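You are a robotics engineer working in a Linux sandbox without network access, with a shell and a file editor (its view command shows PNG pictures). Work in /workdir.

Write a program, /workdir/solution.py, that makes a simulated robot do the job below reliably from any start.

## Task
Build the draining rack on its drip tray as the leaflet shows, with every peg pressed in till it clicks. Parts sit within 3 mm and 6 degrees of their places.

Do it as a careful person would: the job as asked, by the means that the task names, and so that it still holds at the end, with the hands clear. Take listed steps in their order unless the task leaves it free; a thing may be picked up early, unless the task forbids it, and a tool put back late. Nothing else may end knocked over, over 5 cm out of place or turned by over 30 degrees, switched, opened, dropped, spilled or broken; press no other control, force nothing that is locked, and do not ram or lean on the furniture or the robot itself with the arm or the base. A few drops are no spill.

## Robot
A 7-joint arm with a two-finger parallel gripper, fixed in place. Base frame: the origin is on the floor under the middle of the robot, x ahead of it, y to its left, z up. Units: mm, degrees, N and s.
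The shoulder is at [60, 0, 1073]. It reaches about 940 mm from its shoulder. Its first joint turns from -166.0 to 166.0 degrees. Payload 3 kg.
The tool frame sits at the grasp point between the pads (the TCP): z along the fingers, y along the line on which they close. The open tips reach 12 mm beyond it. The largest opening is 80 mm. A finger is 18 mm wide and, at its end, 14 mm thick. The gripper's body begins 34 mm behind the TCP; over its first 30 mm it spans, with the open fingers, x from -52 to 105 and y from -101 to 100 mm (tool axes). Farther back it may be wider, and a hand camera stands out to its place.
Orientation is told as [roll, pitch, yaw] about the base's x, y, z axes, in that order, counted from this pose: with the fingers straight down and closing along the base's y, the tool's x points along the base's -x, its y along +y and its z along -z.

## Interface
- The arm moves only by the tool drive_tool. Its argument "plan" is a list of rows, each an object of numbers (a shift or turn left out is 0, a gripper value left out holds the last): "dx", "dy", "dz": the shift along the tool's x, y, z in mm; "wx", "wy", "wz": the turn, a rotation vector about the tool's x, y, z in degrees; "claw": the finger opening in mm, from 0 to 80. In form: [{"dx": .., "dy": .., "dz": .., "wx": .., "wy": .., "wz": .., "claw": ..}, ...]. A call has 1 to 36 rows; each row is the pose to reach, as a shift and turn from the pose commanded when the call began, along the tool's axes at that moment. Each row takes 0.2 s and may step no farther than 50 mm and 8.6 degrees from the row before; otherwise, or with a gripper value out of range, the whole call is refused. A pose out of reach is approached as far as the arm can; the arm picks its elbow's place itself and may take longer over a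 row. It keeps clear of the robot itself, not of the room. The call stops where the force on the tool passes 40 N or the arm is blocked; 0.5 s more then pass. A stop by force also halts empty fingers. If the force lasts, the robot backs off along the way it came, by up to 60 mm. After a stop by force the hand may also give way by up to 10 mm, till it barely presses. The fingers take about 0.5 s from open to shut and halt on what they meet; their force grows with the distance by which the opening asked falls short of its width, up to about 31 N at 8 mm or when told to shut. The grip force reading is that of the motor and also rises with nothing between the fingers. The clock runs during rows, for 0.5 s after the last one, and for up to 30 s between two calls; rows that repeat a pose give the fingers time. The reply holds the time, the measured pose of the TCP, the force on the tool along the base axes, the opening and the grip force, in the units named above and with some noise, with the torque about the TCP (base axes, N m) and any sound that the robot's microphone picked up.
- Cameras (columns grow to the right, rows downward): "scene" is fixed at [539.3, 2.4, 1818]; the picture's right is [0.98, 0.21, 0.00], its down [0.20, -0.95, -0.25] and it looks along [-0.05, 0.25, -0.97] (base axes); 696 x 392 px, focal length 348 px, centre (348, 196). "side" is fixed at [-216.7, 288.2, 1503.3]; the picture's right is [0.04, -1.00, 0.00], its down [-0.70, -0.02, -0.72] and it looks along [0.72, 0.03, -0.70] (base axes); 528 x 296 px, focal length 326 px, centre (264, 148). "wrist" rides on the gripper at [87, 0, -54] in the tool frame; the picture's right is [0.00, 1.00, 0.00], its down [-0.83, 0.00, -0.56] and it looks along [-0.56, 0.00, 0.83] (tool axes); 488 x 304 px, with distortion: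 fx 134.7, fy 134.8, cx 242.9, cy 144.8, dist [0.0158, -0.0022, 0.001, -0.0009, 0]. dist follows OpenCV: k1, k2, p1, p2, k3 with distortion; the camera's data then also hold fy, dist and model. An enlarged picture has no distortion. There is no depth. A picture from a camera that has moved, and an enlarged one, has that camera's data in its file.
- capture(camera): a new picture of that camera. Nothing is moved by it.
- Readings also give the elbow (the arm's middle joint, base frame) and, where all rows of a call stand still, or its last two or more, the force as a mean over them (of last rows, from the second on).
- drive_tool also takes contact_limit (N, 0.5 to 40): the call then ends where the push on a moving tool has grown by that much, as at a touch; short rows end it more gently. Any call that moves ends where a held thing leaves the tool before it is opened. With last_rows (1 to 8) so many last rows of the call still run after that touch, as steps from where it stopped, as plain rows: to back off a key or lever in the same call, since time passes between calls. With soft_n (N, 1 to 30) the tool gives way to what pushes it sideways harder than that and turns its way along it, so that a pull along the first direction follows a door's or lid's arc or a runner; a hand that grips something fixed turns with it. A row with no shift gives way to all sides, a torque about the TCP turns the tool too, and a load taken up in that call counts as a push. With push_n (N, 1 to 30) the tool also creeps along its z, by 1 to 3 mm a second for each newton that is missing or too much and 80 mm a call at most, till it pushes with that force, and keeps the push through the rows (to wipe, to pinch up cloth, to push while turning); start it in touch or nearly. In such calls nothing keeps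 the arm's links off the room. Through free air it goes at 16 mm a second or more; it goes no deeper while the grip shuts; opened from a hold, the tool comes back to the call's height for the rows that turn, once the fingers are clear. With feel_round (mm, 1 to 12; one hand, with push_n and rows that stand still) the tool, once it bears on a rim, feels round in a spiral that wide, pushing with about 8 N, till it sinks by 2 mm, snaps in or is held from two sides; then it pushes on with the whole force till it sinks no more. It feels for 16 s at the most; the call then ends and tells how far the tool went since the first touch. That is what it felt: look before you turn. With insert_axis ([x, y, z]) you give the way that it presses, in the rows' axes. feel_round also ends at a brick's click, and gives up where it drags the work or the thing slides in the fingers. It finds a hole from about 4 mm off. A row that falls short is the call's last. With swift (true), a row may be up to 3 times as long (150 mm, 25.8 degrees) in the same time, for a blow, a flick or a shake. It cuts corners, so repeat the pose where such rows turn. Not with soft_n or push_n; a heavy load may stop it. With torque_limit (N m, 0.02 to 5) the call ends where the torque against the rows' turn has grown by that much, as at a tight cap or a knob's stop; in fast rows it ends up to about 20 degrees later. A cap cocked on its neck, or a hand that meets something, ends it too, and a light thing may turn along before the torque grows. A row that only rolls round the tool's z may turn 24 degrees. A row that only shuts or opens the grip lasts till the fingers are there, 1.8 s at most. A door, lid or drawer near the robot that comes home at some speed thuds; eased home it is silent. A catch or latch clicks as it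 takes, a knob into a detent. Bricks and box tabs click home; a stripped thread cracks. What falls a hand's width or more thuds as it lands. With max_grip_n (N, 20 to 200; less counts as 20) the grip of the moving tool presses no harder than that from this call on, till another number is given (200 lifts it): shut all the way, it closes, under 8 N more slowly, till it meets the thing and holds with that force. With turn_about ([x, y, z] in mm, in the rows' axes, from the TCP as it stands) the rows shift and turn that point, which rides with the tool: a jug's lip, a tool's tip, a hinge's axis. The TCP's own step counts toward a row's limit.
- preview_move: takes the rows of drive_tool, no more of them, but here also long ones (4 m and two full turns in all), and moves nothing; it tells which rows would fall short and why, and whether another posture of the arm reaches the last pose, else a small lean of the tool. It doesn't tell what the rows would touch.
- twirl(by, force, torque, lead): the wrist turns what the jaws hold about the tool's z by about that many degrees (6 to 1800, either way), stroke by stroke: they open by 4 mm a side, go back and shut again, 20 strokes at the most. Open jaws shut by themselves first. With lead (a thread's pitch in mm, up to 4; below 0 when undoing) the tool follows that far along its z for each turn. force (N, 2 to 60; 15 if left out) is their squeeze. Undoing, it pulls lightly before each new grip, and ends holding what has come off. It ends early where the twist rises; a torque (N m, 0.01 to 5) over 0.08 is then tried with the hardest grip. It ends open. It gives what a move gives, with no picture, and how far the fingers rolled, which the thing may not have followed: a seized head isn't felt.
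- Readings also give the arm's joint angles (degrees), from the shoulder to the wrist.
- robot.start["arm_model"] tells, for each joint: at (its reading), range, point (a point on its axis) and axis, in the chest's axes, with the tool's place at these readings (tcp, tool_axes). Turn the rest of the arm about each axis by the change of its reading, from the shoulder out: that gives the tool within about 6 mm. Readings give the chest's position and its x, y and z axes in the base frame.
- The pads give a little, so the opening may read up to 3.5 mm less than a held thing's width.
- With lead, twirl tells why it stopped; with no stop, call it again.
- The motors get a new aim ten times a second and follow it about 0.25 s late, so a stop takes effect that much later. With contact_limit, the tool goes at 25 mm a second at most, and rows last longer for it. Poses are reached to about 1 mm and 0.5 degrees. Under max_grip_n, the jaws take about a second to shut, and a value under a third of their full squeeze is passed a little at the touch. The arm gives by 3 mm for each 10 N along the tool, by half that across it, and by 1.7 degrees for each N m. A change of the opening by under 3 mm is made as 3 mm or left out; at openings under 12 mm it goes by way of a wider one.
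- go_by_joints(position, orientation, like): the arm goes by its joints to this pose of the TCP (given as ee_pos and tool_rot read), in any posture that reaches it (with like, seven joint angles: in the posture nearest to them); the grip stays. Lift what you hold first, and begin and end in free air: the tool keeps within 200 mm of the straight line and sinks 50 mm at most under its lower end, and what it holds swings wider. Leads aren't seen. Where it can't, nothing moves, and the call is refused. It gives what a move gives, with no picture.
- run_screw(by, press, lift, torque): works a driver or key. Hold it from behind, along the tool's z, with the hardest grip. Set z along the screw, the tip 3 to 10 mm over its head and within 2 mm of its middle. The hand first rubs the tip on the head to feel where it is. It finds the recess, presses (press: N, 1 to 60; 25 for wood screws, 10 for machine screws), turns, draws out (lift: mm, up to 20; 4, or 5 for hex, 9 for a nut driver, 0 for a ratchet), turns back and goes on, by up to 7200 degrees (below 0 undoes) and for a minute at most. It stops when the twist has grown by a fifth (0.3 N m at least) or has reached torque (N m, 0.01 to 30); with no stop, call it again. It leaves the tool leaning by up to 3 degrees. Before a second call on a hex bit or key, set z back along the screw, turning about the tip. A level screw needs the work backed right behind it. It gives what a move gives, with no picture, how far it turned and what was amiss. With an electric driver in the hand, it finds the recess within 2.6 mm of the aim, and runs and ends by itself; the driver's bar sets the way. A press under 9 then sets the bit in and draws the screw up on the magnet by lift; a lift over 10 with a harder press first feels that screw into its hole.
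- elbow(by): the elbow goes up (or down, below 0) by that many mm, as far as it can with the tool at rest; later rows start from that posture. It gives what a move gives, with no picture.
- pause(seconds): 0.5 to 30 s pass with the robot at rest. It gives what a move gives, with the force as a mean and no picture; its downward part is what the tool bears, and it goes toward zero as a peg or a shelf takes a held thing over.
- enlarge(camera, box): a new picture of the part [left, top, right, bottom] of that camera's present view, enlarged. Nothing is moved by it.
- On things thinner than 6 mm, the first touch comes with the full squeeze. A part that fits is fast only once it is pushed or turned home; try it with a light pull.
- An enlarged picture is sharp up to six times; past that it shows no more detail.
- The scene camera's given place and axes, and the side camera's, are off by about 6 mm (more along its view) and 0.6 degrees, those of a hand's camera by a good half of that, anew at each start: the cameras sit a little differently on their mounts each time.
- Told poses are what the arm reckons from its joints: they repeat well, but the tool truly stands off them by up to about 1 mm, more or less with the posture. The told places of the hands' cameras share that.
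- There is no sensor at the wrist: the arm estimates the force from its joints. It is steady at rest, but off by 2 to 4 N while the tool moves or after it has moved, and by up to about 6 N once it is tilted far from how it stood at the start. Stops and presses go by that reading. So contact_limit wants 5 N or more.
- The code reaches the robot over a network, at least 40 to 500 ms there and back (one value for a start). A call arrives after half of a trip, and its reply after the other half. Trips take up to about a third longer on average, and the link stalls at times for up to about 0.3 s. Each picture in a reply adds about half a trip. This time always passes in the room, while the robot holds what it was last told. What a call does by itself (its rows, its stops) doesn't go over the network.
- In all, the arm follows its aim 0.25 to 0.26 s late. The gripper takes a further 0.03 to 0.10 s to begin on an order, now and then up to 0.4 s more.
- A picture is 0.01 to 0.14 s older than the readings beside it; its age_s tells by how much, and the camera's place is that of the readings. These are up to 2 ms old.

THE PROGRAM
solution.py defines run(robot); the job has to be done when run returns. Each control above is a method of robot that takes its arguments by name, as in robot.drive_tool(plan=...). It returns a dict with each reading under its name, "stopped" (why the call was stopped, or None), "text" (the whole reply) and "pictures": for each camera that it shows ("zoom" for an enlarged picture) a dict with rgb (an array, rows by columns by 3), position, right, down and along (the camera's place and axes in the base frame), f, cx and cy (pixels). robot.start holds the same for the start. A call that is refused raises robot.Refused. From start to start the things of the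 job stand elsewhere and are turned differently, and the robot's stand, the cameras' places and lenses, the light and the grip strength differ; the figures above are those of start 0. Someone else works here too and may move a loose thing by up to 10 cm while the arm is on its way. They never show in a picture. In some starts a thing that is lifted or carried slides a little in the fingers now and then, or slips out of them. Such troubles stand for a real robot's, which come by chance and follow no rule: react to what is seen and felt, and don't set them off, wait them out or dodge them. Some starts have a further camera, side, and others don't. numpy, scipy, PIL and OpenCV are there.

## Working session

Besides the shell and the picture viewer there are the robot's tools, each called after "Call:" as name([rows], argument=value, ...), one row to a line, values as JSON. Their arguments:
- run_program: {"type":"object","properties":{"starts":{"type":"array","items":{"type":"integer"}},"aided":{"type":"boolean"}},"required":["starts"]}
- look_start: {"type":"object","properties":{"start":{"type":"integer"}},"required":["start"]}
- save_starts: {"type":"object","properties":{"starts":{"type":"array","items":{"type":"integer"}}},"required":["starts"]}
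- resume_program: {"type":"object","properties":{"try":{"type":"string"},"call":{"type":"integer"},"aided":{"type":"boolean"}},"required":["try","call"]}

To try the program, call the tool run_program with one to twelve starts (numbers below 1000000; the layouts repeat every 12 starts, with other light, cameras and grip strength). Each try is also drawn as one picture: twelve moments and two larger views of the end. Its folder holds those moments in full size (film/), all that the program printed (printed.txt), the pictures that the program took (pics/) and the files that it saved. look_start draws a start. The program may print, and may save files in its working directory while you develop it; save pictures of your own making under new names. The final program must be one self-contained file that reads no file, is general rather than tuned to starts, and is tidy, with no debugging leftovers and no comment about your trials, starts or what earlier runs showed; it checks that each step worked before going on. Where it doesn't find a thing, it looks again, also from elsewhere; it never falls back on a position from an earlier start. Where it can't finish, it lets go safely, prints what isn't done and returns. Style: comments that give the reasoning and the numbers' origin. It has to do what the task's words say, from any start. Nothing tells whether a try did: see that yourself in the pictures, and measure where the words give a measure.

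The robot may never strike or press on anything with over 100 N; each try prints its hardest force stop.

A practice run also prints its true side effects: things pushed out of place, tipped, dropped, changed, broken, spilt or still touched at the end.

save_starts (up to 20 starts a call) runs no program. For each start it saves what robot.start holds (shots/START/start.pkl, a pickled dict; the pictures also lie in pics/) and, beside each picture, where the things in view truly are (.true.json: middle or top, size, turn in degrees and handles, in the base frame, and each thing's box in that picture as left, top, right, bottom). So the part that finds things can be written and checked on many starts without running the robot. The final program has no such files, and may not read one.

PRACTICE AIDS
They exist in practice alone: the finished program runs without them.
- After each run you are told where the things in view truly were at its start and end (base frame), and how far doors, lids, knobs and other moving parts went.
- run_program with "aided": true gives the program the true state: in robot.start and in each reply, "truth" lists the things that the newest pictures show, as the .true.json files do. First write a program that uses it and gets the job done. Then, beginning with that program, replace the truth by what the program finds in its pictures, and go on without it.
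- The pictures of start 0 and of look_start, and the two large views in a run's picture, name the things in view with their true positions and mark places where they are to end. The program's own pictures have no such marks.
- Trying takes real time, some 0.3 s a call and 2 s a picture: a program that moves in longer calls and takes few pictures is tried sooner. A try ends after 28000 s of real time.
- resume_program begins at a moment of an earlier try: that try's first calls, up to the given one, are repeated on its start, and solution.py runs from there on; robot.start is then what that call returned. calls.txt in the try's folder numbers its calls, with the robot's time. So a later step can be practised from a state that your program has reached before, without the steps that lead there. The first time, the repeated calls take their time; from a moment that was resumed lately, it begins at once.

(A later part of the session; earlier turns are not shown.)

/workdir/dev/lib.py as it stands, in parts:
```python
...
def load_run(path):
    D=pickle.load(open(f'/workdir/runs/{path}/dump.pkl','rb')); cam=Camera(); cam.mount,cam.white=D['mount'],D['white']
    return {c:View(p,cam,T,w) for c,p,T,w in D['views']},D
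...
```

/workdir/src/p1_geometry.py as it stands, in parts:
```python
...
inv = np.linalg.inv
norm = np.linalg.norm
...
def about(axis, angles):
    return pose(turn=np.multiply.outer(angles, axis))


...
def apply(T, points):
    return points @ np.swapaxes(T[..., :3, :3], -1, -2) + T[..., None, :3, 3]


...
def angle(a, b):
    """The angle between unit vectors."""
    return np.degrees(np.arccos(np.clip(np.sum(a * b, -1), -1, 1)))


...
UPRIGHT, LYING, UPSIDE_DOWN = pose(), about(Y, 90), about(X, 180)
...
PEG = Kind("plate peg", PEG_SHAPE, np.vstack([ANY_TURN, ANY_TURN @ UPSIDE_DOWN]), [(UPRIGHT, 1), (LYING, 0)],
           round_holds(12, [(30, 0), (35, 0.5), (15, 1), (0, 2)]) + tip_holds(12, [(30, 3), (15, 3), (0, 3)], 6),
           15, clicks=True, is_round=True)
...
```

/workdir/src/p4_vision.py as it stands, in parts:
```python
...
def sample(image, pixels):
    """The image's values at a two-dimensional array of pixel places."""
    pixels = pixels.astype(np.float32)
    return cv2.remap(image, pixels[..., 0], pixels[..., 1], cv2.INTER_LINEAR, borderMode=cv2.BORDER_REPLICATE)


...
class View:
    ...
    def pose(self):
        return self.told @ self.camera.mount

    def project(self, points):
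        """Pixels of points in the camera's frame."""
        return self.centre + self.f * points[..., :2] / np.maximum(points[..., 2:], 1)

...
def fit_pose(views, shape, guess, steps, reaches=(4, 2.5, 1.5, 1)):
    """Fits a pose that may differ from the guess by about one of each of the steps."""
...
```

View /workdir/dev/a.png

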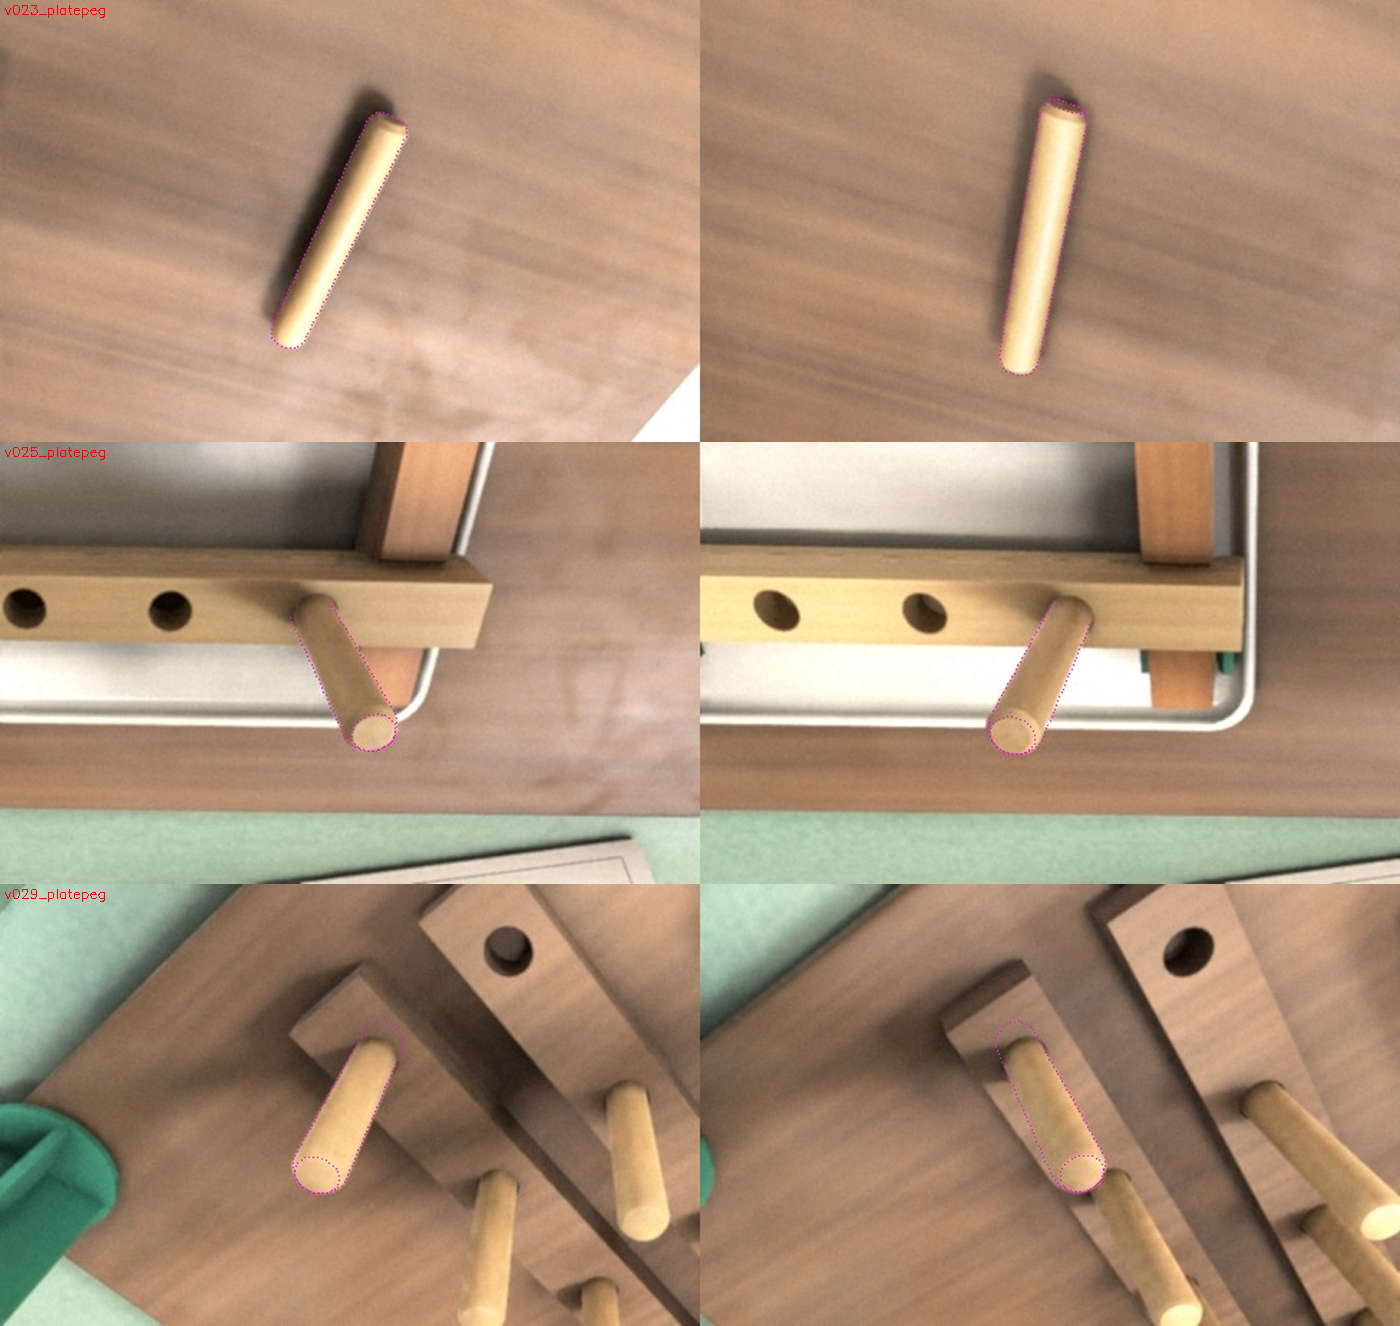

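```bash
cd /workdir/dev; cat > t4.py <<'E'
from lib import *
ims=[]
for run,calls,T0 in (('014_start2406',(227,229,233),pose((-225.4,-69.8,-1))),('014_start2404',(519,521,525),pose((175.4,-22.3,6)))):
    V,D=load_run(run); vs=[V[c] for c in V if calls[0]-1<=c<=calls[2]+1]; print([c for c in V if calls[0]-1<=c<=calls[2]+1])
    best=max((fit_pose(vs[:2],PEG.shape,D['tray']@T0@about(Z,y)@LYING,np.diag((2,2,.3,0,0,5.))) for y in range(0,180,8)),key=lambda r:r[1].support); T=best[0]; print(best[1].support)
    for v in vs:
        # resample the picture on the plane through the axis facing the camera
        Tv,_=fit_pose([v],PEG.shape,T,np.diag((1,1,.01,0,0,1.)))
        a=Tv[:3,2]; e=v.pose[:3,3]-Tv[:3,3]; s=np.cross(a,e); s/=norm(s)
        zz,rr=np.meshgrid(np.arange(-46,46,.07),np.arange(-9,9,.07))
        P=Tv[:3,3]+zz[...,None]*a+rr[...,None]*s
        im=sample(v.rgb,v.project(apply(inv(v.pose),P))).astype(np.uint8)
        for z in (-40,-37,37,40): im[:20,int((z+46)/.07)]=255
        cv2.putText(im,'%.0f deg d%.0f f%.0f'%(angle(a,e/norm(e)),norm(e),v.f),(500,20),0,.6,(255,255,255),1); ims.append(im)
cv2.imwrite('a.png',np.vstack(ims)[...,::-1])
E
python3 t4.py
```

```text
[227, 229, 230, 233]
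0.9440771
[519, 521, 522, 525]
0.98809814
```

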